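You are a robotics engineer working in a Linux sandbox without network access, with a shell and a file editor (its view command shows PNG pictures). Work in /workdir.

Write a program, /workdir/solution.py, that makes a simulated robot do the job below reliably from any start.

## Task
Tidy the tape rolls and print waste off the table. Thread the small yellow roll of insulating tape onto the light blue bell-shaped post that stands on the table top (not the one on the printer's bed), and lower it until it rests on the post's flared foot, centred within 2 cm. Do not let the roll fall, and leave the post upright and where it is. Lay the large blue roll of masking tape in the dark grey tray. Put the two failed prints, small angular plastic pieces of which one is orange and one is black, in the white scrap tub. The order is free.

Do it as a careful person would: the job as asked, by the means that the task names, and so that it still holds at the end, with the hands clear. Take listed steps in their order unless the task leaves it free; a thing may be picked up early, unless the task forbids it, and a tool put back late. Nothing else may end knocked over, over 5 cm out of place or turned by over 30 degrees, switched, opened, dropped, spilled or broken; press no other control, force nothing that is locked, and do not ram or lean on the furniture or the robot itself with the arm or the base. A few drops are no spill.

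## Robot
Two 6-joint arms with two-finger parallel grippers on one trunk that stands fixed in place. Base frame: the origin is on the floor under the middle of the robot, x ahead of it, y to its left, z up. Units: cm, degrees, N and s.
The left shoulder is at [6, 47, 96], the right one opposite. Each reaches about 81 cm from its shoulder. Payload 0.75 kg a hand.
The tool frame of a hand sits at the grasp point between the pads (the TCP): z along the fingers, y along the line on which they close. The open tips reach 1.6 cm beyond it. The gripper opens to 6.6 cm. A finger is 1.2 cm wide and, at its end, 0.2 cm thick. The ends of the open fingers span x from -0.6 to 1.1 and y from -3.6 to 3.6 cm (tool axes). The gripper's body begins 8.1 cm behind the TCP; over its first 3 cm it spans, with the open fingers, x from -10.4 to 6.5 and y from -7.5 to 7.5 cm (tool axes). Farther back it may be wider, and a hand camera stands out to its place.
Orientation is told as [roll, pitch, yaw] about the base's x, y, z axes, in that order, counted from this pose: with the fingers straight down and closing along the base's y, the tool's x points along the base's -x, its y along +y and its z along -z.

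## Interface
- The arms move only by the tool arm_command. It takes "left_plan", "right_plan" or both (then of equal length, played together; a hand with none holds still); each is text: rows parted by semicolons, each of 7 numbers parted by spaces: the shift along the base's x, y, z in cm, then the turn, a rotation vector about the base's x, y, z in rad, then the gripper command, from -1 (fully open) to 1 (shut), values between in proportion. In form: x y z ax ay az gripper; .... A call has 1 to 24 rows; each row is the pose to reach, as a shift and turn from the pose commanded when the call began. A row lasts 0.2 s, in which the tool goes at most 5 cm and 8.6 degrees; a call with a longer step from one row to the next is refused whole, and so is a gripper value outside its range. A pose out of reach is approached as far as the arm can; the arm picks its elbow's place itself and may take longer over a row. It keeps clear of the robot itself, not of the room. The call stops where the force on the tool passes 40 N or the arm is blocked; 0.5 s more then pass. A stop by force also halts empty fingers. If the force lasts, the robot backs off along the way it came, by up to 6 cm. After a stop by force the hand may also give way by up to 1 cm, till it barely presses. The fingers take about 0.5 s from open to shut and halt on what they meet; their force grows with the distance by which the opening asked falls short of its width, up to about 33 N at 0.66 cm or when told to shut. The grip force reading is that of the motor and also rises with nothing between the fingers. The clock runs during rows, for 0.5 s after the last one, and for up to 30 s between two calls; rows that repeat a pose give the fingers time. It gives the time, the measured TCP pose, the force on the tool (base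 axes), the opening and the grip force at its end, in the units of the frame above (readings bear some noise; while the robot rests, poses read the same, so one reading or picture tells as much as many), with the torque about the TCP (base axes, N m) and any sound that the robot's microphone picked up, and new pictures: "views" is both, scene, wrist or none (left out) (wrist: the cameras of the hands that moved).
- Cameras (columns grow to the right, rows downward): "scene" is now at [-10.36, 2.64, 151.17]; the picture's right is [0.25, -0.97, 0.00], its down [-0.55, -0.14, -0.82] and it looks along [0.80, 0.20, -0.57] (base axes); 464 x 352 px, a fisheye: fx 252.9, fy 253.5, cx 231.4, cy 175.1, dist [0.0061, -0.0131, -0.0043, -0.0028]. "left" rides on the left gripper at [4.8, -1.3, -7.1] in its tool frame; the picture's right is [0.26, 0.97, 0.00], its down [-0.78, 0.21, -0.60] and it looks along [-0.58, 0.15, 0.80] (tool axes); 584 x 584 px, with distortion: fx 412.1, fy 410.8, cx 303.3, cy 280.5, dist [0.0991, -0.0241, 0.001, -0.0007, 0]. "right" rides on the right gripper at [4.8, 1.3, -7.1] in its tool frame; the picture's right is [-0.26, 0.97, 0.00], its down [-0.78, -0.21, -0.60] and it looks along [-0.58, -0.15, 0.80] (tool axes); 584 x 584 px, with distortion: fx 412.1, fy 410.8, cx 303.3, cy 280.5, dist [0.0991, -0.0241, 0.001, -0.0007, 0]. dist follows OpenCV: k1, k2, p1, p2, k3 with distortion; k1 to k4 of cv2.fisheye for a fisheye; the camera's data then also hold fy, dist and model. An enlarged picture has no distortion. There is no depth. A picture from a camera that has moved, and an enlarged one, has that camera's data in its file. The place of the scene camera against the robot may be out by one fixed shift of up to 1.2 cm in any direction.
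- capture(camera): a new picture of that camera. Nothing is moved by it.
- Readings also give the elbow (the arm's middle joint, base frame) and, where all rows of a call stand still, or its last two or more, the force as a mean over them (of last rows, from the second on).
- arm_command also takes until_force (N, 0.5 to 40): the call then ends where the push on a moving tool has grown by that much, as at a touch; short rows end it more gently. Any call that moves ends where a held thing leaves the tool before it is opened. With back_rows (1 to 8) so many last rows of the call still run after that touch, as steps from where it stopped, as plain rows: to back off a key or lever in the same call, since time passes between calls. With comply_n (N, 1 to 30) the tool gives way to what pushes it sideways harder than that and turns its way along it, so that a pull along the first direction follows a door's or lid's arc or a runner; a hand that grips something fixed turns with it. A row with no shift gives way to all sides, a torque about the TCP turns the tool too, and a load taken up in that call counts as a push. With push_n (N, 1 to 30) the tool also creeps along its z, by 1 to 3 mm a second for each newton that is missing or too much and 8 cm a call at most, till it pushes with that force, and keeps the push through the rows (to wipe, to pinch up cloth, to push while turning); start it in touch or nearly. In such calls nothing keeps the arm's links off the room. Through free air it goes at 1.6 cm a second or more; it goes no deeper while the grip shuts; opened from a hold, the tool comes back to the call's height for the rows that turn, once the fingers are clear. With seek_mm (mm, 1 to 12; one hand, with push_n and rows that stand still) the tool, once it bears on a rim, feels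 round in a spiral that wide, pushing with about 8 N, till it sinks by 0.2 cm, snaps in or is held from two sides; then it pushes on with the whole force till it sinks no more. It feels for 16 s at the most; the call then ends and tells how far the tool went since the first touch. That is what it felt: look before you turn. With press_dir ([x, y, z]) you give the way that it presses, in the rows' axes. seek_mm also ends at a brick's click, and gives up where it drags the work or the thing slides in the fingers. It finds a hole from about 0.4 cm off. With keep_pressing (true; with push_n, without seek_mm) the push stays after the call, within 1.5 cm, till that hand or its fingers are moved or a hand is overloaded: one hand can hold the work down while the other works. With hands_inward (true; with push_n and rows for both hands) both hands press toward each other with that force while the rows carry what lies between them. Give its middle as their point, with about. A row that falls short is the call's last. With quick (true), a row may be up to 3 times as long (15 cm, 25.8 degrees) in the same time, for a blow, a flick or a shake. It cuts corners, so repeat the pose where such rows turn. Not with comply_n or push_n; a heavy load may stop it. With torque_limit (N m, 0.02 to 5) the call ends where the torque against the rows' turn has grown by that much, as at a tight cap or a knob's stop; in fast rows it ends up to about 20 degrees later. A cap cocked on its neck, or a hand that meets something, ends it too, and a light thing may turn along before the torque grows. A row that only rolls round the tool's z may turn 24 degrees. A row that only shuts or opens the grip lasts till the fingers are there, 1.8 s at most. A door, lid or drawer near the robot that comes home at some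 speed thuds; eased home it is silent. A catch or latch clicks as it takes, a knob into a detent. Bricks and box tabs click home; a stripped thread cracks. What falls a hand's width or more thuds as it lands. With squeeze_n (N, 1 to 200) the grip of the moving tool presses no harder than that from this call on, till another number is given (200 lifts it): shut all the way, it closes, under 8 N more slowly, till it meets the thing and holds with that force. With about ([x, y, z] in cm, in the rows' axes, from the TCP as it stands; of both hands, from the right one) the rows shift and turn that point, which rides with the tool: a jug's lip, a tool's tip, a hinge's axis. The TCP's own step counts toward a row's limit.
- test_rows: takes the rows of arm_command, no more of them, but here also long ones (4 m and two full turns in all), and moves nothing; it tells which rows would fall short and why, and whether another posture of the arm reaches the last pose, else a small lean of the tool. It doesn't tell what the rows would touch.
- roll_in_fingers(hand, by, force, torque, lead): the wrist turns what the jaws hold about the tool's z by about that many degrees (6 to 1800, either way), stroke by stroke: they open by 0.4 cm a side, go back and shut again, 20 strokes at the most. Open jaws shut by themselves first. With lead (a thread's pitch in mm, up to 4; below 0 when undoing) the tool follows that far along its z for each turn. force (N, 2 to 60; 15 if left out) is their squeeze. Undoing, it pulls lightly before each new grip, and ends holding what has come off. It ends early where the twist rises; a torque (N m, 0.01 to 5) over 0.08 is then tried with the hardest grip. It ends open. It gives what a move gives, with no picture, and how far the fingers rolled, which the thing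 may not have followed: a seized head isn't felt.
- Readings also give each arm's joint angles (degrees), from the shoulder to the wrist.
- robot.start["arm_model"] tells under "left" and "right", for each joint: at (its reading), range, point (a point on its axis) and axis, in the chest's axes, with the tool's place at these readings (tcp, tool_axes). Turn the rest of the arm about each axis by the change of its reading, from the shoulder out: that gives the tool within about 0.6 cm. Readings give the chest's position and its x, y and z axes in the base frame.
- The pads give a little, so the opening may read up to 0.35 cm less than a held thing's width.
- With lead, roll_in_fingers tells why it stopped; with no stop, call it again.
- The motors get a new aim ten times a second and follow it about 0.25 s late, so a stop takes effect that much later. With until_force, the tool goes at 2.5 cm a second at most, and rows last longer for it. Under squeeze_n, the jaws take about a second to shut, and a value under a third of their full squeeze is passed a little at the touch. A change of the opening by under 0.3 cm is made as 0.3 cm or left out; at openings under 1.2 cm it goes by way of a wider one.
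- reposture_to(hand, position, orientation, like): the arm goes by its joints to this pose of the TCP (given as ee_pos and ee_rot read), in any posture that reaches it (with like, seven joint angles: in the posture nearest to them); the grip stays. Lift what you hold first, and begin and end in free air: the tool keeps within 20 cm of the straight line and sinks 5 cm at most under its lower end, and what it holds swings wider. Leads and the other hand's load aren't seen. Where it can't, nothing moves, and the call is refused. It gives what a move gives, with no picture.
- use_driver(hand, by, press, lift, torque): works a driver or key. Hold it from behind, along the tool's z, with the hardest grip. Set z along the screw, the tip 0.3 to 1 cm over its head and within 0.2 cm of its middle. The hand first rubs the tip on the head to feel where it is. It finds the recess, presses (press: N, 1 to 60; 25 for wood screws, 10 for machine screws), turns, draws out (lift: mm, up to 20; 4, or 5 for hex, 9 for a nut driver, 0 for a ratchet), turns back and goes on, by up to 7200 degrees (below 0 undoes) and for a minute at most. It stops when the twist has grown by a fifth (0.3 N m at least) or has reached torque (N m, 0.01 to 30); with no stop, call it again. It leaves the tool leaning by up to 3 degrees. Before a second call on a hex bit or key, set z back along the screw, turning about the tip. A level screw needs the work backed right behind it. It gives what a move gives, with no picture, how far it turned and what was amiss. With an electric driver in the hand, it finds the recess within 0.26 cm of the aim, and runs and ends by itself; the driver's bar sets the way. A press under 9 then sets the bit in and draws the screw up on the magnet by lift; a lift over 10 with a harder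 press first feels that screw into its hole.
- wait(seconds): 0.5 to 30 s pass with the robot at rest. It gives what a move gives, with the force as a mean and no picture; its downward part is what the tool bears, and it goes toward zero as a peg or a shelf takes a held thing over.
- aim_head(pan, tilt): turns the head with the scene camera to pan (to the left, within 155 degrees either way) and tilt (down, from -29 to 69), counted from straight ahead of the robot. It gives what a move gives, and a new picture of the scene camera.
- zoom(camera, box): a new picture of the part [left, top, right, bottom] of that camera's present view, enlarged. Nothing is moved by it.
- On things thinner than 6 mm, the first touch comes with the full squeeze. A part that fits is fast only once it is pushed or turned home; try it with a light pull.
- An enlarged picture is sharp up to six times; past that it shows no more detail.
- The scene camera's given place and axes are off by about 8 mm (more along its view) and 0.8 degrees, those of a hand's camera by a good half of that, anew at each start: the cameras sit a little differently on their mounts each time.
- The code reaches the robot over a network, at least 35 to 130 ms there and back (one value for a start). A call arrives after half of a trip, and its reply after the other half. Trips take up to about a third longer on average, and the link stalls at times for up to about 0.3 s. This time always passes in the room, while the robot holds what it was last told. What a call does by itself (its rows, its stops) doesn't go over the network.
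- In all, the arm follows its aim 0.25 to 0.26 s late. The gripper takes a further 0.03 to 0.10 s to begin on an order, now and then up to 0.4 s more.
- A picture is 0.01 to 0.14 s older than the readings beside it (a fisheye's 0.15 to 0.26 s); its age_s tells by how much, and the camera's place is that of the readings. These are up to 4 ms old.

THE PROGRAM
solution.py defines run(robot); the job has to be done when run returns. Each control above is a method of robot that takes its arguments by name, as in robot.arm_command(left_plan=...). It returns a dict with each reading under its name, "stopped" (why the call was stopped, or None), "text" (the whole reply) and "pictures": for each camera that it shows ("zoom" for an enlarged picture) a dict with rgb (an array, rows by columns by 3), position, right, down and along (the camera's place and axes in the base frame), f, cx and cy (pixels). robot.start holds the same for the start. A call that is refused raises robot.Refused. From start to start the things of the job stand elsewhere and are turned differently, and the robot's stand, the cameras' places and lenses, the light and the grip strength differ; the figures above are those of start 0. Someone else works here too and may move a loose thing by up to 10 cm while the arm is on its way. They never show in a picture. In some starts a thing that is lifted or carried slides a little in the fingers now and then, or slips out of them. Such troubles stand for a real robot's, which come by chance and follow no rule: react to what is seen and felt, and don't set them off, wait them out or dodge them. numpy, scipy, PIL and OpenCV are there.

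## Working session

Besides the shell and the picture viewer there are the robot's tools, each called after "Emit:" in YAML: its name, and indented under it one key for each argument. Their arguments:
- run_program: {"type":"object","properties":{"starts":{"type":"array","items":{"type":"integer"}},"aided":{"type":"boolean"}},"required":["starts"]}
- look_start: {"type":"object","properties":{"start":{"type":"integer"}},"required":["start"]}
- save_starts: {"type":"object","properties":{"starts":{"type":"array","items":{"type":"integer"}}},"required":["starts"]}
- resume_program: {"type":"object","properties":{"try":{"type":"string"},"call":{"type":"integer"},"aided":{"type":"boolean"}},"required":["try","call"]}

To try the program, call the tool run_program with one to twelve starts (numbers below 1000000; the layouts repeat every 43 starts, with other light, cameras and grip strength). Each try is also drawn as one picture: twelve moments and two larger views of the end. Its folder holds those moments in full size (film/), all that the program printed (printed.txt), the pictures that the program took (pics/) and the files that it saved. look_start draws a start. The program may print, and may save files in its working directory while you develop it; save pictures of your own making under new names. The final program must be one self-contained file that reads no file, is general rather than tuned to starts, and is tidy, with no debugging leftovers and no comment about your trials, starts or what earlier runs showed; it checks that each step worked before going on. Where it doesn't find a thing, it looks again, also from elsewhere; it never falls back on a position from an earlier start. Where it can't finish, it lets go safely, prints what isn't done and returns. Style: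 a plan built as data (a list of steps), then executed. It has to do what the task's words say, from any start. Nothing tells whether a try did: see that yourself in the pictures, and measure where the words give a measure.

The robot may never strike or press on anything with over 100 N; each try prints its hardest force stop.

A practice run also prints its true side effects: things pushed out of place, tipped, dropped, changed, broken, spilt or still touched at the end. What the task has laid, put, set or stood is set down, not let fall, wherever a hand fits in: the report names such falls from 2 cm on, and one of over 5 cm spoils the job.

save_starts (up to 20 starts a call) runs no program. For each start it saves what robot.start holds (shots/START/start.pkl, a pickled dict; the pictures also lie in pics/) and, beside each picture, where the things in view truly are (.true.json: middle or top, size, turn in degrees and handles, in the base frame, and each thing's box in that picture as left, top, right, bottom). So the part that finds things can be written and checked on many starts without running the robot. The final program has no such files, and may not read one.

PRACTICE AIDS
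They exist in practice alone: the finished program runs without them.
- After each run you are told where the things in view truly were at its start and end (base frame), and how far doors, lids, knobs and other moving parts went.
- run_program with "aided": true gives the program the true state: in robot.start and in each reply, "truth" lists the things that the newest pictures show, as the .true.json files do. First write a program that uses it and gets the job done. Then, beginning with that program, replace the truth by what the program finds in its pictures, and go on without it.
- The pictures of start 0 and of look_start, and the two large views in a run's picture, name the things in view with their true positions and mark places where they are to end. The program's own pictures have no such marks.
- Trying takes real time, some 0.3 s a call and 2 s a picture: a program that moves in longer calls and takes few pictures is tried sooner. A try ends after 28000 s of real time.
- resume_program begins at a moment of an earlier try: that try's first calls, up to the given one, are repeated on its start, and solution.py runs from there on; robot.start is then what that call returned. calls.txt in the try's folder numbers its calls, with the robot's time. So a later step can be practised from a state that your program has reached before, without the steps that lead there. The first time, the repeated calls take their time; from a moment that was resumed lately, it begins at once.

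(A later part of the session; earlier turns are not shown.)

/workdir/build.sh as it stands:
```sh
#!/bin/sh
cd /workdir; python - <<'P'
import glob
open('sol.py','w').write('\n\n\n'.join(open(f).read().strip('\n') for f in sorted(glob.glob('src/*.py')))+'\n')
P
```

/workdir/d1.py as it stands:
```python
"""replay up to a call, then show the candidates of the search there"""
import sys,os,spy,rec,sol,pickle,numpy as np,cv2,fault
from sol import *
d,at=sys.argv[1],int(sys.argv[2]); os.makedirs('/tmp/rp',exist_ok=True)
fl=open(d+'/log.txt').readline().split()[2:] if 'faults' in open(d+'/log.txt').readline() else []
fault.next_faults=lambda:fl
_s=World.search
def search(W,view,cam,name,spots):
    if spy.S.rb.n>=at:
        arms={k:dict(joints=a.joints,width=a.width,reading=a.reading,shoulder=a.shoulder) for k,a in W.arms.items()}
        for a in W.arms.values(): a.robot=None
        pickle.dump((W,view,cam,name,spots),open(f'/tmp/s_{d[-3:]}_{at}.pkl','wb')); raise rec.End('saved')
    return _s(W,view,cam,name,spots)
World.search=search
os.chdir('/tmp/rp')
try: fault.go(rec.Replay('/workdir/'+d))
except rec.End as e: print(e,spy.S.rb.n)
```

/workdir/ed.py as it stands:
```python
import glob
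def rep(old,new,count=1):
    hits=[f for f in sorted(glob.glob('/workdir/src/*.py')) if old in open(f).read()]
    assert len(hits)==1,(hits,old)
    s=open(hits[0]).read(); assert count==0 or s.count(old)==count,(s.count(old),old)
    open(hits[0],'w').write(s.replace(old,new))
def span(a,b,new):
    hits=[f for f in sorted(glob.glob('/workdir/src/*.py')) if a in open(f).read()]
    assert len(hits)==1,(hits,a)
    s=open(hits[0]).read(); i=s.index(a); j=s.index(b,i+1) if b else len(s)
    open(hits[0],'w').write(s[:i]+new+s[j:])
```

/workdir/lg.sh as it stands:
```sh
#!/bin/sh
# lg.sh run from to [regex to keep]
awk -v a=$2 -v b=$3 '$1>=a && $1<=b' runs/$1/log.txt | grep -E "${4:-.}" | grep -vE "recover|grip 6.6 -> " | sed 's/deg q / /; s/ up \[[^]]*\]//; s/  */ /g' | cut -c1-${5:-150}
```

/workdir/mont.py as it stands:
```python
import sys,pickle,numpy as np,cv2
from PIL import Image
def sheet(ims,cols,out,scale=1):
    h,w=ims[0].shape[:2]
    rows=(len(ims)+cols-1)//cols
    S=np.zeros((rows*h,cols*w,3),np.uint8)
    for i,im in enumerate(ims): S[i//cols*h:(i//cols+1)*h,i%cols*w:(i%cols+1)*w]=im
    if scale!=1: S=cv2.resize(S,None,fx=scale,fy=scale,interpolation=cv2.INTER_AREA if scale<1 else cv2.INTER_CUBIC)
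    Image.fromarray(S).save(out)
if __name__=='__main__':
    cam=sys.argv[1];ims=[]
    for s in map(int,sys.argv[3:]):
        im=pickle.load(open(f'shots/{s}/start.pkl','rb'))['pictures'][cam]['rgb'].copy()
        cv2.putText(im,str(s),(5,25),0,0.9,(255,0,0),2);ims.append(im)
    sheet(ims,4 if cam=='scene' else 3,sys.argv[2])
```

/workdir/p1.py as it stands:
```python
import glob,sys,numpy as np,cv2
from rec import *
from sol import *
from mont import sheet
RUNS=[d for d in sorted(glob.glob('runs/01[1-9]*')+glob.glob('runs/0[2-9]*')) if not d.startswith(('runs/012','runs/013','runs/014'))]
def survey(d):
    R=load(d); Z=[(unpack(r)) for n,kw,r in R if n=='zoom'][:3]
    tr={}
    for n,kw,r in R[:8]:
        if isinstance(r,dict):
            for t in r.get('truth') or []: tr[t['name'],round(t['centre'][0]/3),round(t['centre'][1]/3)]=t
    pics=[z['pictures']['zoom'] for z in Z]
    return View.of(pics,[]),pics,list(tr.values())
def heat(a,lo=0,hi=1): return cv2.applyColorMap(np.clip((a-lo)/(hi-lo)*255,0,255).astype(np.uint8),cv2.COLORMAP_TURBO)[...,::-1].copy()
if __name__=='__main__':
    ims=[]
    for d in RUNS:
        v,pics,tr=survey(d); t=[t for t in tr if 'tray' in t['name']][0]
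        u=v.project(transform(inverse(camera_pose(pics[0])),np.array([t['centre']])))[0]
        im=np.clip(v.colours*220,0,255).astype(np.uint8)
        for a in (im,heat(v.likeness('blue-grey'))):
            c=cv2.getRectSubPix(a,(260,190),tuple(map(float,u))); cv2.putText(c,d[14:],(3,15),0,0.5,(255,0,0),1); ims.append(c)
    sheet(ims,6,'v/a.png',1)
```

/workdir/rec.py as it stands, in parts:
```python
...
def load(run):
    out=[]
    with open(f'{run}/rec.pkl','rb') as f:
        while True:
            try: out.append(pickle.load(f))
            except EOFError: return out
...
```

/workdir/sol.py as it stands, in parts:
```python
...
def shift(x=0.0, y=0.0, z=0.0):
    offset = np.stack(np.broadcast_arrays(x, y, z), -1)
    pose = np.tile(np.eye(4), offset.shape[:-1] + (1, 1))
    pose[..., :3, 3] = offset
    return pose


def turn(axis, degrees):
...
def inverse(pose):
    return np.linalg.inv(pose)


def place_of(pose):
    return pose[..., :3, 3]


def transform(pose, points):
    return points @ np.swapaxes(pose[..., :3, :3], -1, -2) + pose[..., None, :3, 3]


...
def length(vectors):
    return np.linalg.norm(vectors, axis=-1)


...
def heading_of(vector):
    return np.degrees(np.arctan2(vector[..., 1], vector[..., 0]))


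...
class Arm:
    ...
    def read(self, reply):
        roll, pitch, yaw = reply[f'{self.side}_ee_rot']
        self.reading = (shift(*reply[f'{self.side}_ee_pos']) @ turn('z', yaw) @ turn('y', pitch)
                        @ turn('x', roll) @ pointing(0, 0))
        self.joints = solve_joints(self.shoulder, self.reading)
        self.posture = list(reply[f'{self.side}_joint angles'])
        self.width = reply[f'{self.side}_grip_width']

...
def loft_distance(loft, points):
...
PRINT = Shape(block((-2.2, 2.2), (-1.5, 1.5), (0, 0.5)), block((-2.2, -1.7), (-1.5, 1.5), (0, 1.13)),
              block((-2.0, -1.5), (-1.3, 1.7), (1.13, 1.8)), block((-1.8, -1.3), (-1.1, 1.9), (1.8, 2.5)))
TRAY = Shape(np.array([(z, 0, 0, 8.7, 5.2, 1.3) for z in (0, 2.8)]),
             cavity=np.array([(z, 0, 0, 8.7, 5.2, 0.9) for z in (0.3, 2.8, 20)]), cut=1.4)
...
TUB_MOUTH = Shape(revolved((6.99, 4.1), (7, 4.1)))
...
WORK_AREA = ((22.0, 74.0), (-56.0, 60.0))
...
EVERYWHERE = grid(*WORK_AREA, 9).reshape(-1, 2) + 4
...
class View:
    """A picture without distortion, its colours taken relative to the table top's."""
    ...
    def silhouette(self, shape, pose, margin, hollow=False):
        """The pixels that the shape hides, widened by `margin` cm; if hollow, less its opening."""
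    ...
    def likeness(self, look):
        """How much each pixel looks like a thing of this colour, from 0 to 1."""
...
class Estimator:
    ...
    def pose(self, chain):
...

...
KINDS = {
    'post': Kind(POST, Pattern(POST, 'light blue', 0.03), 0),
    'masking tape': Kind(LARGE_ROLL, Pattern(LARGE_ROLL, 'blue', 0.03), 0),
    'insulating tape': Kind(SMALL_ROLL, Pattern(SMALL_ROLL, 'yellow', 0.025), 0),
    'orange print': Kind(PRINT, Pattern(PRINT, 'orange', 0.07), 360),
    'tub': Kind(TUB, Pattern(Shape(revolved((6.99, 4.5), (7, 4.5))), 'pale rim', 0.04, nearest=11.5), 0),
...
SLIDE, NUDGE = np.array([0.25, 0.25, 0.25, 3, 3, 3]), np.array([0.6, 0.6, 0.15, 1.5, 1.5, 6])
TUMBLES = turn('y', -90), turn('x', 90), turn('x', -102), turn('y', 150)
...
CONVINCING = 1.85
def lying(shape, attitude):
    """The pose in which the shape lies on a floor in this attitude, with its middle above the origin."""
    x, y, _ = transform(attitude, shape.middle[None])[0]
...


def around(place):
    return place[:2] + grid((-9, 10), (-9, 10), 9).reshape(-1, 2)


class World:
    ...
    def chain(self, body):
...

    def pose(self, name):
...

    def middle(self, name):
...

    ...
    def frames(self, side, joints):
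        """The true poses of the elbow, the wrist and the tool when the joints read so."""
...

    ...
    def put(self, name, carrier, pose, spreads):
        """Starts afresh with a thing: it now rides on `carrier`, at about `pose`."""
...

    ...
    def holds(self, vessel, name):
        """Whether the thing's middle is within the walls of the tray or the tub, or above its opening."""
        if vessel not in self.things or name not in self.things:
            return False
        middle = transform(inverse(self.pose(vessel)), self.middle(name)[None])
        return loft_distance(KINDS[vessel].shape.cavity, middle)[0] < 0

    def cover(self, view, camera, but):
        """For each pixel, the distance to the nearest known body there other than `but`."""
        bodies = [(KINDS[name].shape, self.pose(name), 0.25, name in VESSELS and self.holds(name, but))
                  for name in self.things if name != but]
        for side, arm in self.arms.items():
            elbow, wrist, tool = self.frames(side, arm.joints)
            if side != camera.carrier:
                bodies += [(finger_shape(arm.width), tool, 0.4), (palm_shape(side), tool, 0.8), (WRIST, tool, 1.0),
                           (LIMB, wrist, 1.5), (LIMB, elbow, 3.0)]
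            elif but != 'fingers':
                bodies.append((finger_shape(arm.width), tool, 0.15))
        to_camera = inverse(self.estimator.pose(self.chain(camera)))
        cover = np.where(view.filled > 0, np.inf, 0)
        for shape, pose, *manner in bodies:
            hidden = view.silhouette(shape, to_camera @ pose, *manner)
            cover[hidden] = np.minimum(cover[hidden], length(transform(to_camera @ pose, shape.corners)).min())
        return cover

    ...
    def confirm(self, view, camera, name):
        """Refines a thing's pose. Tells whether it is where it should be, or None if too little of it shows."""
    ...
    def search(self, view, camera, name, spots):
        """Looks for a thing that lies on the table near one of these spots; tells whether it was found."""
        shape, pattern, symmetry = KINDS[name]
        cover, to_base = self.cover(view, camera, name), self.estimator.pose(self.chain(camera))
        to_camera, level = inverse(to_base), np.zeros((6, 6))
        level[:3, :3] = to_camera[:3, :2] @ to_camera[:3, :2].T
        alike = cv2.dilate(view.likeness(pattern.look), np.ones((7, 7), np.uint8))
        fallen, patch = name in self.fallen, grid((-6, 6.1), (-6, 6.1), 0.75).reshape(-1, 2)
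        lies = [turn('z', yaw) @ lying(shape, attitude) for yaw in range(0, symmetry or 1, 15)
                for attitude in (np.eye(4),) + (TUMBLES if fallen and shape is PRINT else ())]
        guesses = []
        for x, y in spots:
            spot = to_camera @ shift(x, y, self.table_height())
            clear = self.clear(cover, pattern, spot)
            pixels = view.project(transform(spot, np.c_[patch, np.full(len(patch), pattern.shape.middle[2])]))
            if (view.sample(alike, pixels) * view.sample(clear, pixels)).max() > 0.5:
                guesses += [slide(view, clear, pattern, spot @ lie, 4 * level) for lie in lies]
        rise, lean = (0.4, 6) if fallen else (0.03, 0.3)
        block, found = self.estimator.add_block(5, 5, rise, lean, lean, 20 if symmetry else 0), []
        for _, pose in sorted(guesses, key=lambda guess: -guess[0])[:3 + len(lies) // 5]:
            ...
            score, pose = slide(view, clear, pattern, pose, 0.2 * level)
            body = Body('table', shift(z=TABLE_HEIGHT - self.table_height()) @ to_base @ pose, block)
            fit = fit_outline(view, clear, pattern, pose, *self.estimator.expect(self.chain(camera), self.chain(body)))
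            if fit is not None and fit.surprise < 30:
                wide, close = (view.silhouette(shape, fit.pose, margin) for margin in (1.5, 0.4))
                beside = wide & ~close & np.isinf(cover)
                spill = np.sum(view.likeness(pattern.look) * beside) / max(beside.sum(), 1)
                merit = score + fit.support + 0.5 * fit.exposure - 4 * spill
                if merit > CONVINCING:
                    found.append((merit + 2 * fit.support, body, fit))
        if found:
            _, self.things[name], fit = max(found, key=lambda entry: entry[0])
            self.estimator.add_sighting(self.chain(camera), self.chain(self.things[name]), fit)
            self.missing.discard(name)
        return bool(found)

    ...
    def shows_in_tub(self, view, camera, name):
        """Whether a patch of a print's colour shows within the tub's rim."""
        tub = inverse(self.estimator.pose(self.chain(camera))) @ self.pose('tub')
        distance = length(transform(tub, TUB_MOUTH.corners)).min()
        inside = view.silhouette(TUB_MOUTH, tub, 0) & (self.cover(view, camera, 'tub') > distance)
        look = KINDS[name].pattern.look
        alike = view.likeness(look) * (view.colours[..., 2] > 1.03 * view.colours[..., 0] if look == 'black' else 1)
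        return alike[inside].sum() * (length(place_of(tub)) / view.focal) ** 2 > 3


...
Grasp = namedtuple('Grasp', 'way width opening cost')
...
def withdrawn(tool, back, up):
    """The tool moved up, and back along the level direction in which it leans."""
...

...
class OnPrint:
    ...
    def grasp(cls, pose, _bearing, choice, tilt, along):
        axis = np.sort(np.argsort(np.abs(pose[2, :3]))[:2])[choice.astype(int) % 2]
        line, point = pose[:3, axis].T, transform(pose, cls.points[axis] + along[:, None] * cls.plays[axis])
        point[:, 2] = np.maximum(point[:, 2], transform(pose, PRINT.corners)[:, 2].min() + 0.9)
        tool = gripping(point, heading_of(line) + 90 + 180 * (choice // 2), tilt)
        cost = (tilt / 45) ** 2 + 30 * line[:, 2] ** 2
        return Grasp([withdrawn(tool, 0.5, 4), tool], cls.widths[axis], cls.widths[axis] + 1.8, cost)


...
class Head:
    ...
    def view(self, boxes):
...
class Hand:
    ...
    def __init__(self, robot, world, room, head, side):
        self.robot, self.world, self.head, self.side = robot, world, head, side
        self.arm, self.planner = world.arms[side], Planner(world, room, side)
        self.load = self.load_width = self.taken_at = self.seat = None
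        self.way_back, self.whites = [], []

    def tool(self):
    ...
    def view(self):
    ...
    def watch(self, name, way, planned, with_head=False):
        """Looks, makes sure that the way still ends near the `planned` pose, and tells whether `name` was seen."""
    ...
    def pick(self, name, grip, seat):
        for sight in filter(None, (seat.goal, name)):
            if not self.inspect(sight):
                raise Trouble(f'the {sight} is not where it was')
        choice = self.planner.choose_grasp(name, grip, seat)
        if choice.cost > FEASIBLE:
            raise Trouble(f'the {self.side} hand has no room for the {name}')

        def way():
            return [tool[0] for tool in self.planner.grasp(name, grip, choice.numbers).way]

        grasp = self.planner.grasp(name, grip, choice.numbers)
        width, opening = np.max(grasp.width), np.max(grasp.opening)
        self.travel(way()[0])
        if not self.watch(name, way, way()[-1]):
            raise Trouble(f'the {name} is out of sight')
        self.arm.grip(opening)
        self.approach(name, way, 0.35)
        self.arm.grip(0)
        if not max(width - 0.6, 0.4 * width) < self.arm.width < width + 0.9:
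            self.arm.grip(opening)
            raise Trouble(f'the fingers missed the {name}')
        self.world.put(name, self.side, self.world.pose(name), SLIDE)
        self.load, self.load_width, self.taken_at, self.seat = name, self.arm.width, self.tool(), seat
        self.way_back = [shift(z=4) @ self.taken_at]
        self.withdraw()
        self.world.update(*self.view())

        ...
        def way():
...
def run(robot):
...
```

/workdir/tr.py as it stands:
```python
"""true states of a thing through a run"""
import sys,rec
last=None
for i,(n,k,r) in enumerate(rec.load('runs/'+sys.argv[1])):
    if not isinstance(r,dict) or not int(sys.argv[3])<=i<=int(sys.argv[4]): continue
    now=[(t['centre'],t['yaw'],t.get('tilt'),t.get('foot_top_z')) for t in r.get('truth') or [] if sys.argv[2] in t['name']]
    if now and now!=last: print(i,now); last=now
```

```bash
cd /workdir; python tr.py 020_start357 insul 195 253 | awk 'NR<5||NR>9' | tr -d '[]()' | tr '\n' ';'; echo; python tr.py 020_start361 insul 153 160 | tr -d '[]()' | tr '\n' ';'; echo; python tr.py 020_start357 masking 143 150 | tr -d '[]()' | tr '\n' ';'; echo; python tr.py 020_start357 masking 170 186 | tr -d '[]()' | tr '\n' ';'; echo; python tr.py 020_start361 masking 131 150 | tr -d '[]()' | tr '\n' ';'; echo; ./lg.sh 020_start349 23 50 "search.*True"; ./lg.sh 020_start344 112 116 "grasp|look|travel"; python - <<'E'
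import cv2,numpy as np
from mont import sheet
L=[('344',116),('344',114),('349',46),('356',158),('349',100),('349',102),('356',128),('357',126),('363',150),('363',152),('344',315),('355',124)]
ims=[]
for s,n in L:
    im=cv2.imread(f'runs/020_start{s}/looks/{n:03d}.jpg'); im=np.zeros((9,9,3),np.uint8) if im is None else im; im=np.ascontiguousarray(cv2.resize(im,(320,320))[...,::-1]); cv2.putText(im,f'{s}:{n}',(5,20),0,0.6,(255,0,0),2); ims.append(im)
sheet(ims,4,'v/a.png')
E
```

```text
195 38.7, 12.1, 90.9, 125.0, 0, 90.0, 91.9;197 38.7, 12.1, 91.0, 125.0, 0, 90.0, 91.9;198 38.6, 12.0, 94.9, 125.0, 0, 93.9, 95.8;200 39.4, 10.0, 102.4, 124.0, 5, 101.1, 103.6;235 43.6, -4.0, 105.4, 104.0, 1, 104.4, 106.4;237 43.6, -4.1, 103.4, 104.0, 1, 102.4, 104.4;239 43.6, -4.0, 99.3, 104.0, 1, 98.3, 100.4;241 43.6, -4.1, 95.7, 104.0, 1, 94.7, 96.8;243 43.6, -4.1, 95.8, 104.0, 1, 94.8, 96.8;
153 42.6, 0.7, 91.0, -32.0, 0, 90.0, 91.9;154 42.6, 0.7, 95.0, -32.0, 0, 94.0, 95.9;156 37.8, -5.8, 109.9, -24.0, 7, 108.5, 111.2;157 39.3, -3.8, 90.9, -23.0, 0, 90.0, 91.9;
143 38.7, 35.2, 95.2, 46.0, 0, 93.9, 96.5;144 38.7, 35.2, 95.2, 46.0, 0, 94.0, 96.5;145 54.7, 16.3, 110.2, 42.0, 14, 107.3, 113.1;146 51.5, 19.2, 92.8, 34.0, 18, 89.6, 96.1;
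170 58.5, 8.2, 95.0, 36.0, 5, 93.1, 96.9;171 58.5, 8.2, 95.0, 36.0, 6, 93.1, 96.9;172 58.3, 8.2, 92.8, 36.0, 4, 91.1, 94.5;174 58.4, 8.2, 91.9, 36.0, 3, 90.3, 93.5;176 58.4, 8.2, 91.6, 36.0, 0, 90.4, 92.9;
131 36.8, 15.3, 95.1, -24.0, 0, 93.8, 96.4;133 54.1, 0.5, 103.3, -14.0, 10, 100.7, 105.8;134 56.4, -0.8, 91.6, -2.0, 0, 90.4, 92.9;
 45 search orange print True 0.99 [61.0 -31.2 91.4] yaw 76
112 look r fing+0.79/3 tub+0.91/1
113 travel r [45.2 -8.7 104.5] err [-0.05 0.03 0.09] 0.3 [46 41 39 1 83 1] w 6.59
114 look r fing+0.95/2 tub+0.91/1 tray+1.00/2 blac+0.95/6
114 grasp right black print 6.9 [3.7 41.5 0.8]
115 travel r [49.4 -5.6 98.0] err [-0.10 -0.00 -0.23] 0.3 [47 36 69 -11 33 20] w 6.59
116 look r fing+0.93/2 tub+1.00/0 tray+0.91/1 blac NO0.32/2[ WARN:0@0.039] global loadsave.cpp:275 findDecoder imread_('runs/020_start349/looks/046.jpg'): can't open/read file: check file path/integrity
```

View /workdir/v/a.png

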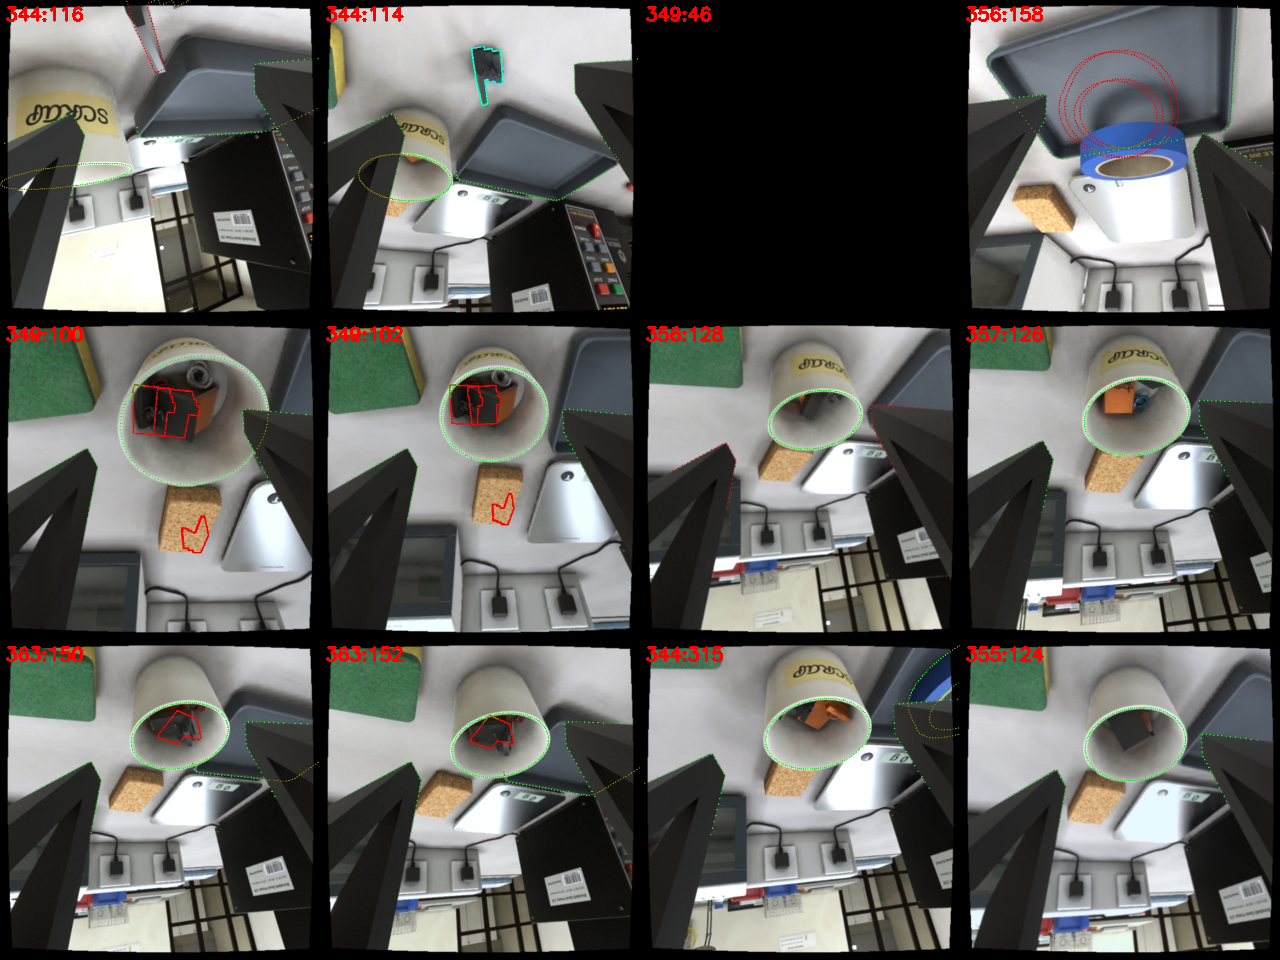

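```bash
cd /workdir; ./lg.sh 020_start349 45 100 "search.*True" | head -4; cat > q1.py <<'E'
"""dark / orange area in the tub, with and without the prints (truth)"""
import sys,glob,pickle,numpy as np,cv2
from sol import *
from p2 import frames,occluders
out=[]
for d in sorted(glob.glob('runs/01[789]*')+glob.glob('runs/020*'))[int(sys.argv[1])::2]:
    first=True; cols={}
    for i,W,v,cam,truth,prints in frames(d,135):
        W.estimator.time+=1
        if first:
            first=False
            for n in ('post','tub','tray','orange print','black print'): W.search(v,cam,n,EVERYWHERE)
            if 'tub' not in W.things: break
            for n in ('orange print','black print'): W.things.pop(n,None)
            continue
        if cam.carrier=='head' or W.arms[cam.carrier].width<6.5: continue
        W.confirm(v,cam,'fingers'); W.confirm(v,cam,'post'); ok=W.confirm(v,cam,'tub')
        tub=inverse(W.estimator.pose(W.chain(cam)))@W.pose('tub'); c=place_of(tub@shift(z=7))
        if ok is False or -(tub[:3,2]@c)/length(c)<0.6 or length(c)>30: continue
        inside=v.silhouette(TUB_MOUTH,tub,0)&(W.cover(v,cam,'tub')>length(transform(tub,TUB_MOUTH.corners)).min())
        if inside.sum()<1500: continue
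        ys,xs=np.nonzero(inside); sl=np.s_[ys.min():ys.max()+1,xs.min():xs.max()+1]
        k=sum(np.hypot(*np.subtract(p['centre'],truth['tub']['centre'])[:2])<4.5 for p in prints)
        out.append(dict(run=d[5:],i=i,col=v.colours[sl],inside=inside[sl],px=length(place_of(tub))/v.focal,n=len(prints),k=k))
pickle.dump(out,open(f'/tmp/q{sys.argv[1]}.pkl','wb'))
E
export OMP_NUM_THREADS=1; python q1.py 0 & python q1.py 1; wait
cat > q2.py <<'E'
import pickle,numpy as np,cv2,re
from sol import *
from mont import sheet
R=pickle.load(open('/tmp/q0.pkl','rb'))+pickle.load(open('/tmp/q1.pkl','rb'))
for r in R:
    L=open(f"runs/{r['run']}/log.txt").read().splitlines()
    t=[int(l.split()[0]) for l in L if 'in tub black' in l]; r['b']=bool(t) and r['i']>=t[0]
    h,s,v=cv2.split(cv2.cvtColor(np.ascontiguousarray(r['col']),cv2.COLOR_RGB2HSV)); wall=np.percentile(v[r['inside']],85); r['wall']=wall
    k=max(int(1.0/r['px']),1); se=cv2.getStructuringElement(cv2.MORPH_ELLIPSE,(k,k))
    r['f']=[cv2.morphologyEx(np.uint8(r['inside']&(v<th*wall)&(s<0.35)),cv2.MORPH_OPEN,se).sum()*r['px']**2 for th in (0.25,0.3,0.35,0.4,0.45)]
np.set_printoptions(precision=1,suppress=True,linewidth=200)
for b in (False,True):
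    F=np.array([r['f'] for r in R if r['b']==b]); print(b,len(F)); print(np.percentile(F,[0,10,25,50,75,90,100],axis=0).T)
ims=[]
for b in (False,True):
    rs=sorted([r for r in R if r['b']==b],key=lambda r:r['f'][2]*(1 if b else -1))
    for r in rs[:20]:
        im=cv2.resize(np.clip(r['col']*180*r['inside'][...,None],0,255).astype(np.uint8),(110,110)); cv2.putText(im,f"{r['f'][2]:.1f}",(0,12),0,0.45,(255,255,0),1); ims.append(im)
sheet(ims,10,'v/a.png')
E
python q2.py
```

```text
 45 search orange print True 0.99 [61.0 -31.2 91.4] yaw 76
 60 search orange print True 0.90 [77.4 -26.3 92.3] yaw -178
False 94
[[ 0.   0.   0.   0.   0.   0.   0. ]
 [ 0.   0.   0.   0.   0.   0.   1.2]
 [ 0.   0.   0.   0.   0.   0.   1.4]
 [ 0.   0.   0.   0.   0.   0.   6.2]
 [ 0.   0.   0.   0.   0.8  2.3 10.6]]
True 28
[[ 0.   0.   0.   0.   0.   6.7  9.3]
 [ 0.   0.   0.   0.   6.9 14.5 18.4]
 [ 0.   0.   0.   1.5  9.3 17.4 21. ]
 [ 0.   0.   0.   3.2  9.6 19.6 22.5]
 [ 0.   0.   1.2  6.2 12.8 20.9 24.9]]
```

View /workdir/v/a.png

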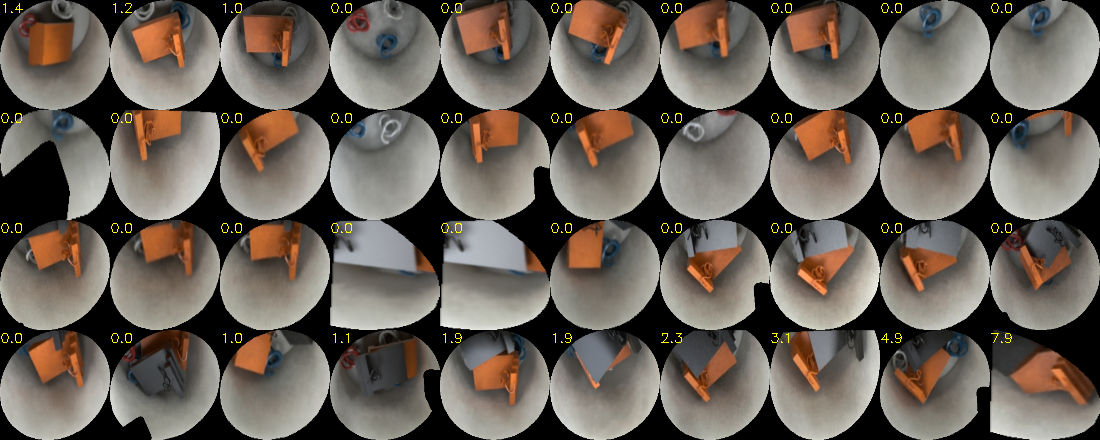

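```bash
cd /workdir; cat > q3.py <<'E'
exec(open('q2.py').read().split('np.set_print')[0]); np.set_printoptions(precision=1,suppress=True,linewidth=200)
for r in R:
    v=View.__new__(View); v.colours=np.ascontiguousarray(r['col']); v.hsv=cv2.cvtColor(v.colours,cv2.COLOR_RGB2HSV); v.maps={}
    a=v.likeness('black')*r['inside']; bl=v.colours[...,2]>1.03*v.colours[...,0]
    r['f']=[(a*(bl|(v.hsv[...,2]<t))).sum()*r['px']**2 for t in (0,0.2,0.24,0.28,0.32)]
for b in (False,True):
    F=np.array([r['f'] for r in R if r['b']==b]); print(b,len(F),(F>3).mean(0).round(2)*100,(F>4).mean(0).round(2)*100,F.max(0))
E
python q3.py
```

```text
False 94 [0. 1. 3. 4. 5.] [0. 0. 2. 2. 3.] [2.3 3.4 4.7 7.1 9.8]
True 28 [43. 57. 57. 82. 86.] [36. 50. 50. 71. 71.] [15.2 16.7 24.5 27.2 28.8]
```

```bash
cd /workdir; python - <<'E'
from ed import rep, span
span("        look = KINDS[name].pattern.look\n        alike = view.likeness(look) * (view","        return alike[inside]",'''        alike = view.likeness(KINDS[name].pattern.look)
        if name == 'black print':  # Unlike the shade in the tub, it is very dark or has a bluish sheen.
            alike = alike * ((view.hsv[..., 2] < 0.28) | (view.colours[..., 2] > 1.03 * view.colours[..., 0]))
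''')
rep("return loft_distance(KINDS[vessel].shape.cavity, middle)[0] < 0\n","return loft_distance(KINDS[vessel].shape.cavity, middle)[0] < 0.7\n")
rep("""        return Grasp([withdrawn(tool, 0.5, 4), tool], cls""","""        return Grasp([withdrawn(tool, 0.5 + tilt / 30, 4), tool], cls""")
rep("""        if not self.watch(name, way, way()[-1]):
            raise Trouble""","""        if not self.watch(name, way, way()[-1]) and length(self.world.middle(name) - self.lost_sight_at) > 1.5:
            self.lost_sight_at = self.world.middle(name)
            raise Trouble""")
rep("""        self.way_back, self.whites = [], []
""","""        self.way_back, self.whites, self.lost_sight_at = [], [], np.zeros(3)
""")
rep("""        lies = [turn('z', yaw) @ lying(shape, attitude) for yaw in range(0, symmetry or 1, 15)
                for attitude in (np.eye(4),) + (TUMBLES if fallen and shape is PRINT else ())]
        guesses = []
""","""        lies, guesses = ways_to_lie(KINDS[name], fallen), []
""")
rep("""def around(place):""",'''def ways_to_lie(kind, fallen):
    """A thing stands upright. After a fall, a print may have tumbled and a roll may rest on the tray's rim."""
    attitudes = (np.eye(4),) + (TUMBLES if fallen and kind.shape is PRINT else ())
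    lies = [turn('z', yaw) @ lying(kind.shape, attitude)
            for yaw in range(0, kind.symmetry or 1, 15) for attitude in attitudes]
    if fallen and kind.shape is not PRINT:
        lies += [turn('z', yaw) @ lying(kind.shape, turn('y', 20)) for yaw in range(0, 360, 45)]
        lies.append(shift(z=TRAY.high[2]))
    return lies


def around(place):''')
rep("""                  for name in self.things if name != but]
""","""                  for name in self.things if name != but and not (name == 'tray' and but in self.fallen)]
""")
rep("""                if merit > CONVINCING:
                    found""","""                if merit > CONVINCING and place_of(to_base @ fit.pose)[0] < WORK_AREA[0][1]:
                    found""")
E
./build.sh; grep -n "block, found = " -B2 -A3 sol.py; OMP_NUM_THREADS=1 python - <<'E'
import subprocess
s=open('/workdir/d1.py').read().replace("fault.next_faults=lambda:fl","fault.next_faults=lambda:fl"); 
print(subprocess.run('python d1.py runs/020_start356 156 && python d2.py /tmp/s_356_156.pkl',shell=True,capture_output=True,text=True))
E
```

```text
807-                guesses += [slide(view, clear, pattern, spot @ lie, 4 * level) for lie in lies]
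808-        rise, lean = (0.4, 6) if fallen else (0.03, 0.3)
809:        block, found = self.estimator.add_block(5, 5, rise, lean, lean, 20 if symmetry else 0), []
810-        for _, pose in sorted(guesses, key=lambda guess: -guess[0])[:3 + len(lies) // 5]:
811-            clear = self.clear(cover, pattern, pose)
812-            score, pose = slide(view, clear, pattern, pose, 0.2 * level)
CompletedProcess(args='python d1.py runs/020_start356 156 && python d2.py /tmp/s_356_156.pkl', returncode=1, stdout='call 130: zoom 130\n', stderr='Traceback (most recent call last):\n  File "/workdir/d2.py", line 4, in <module>\n    W,view,cam,name,spots=pickle.load(open(sys.argv[1],\'rb\'))\n                                      ~~~~^^^^^^^^^^^^^^^^^^\nFileNotFoundError: [Errno 2] No such file or directory: \'/tmp/s_356_156.pkl\'\n')
```

```bash
cd /workdir; python - <<'E'
from ed import rep, span
rep(""" and not (name == 'tray' and but in self.fallen)]""","]")
rep("""        self.put(name, 'table', foot @ turn('z', heading_of(pose[:3, 0])), SLIDE)
""","""        self.put(name, 'table', foot @ turn('z', heading_of(pose[:3, 0])), SLIDE)
        self.fallen.discard(name)
""")
import rec,json
key=lambda s:f"{s['left_ee_pos']}{s['right_ee_pos']}"
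D=json.load(open('faults.json'))
for s in (356,):
    d=f'runs/020_start{s}'; D[key(rec.load(d)[0][2])]=open(d+'/log.txt').readline().split()[2:]
json.dump(D,open('faults.json','w'))
E
./build.sh; : > faults.txt; cp sol.py bak/sol_021.py
```

```text
(no output)
```

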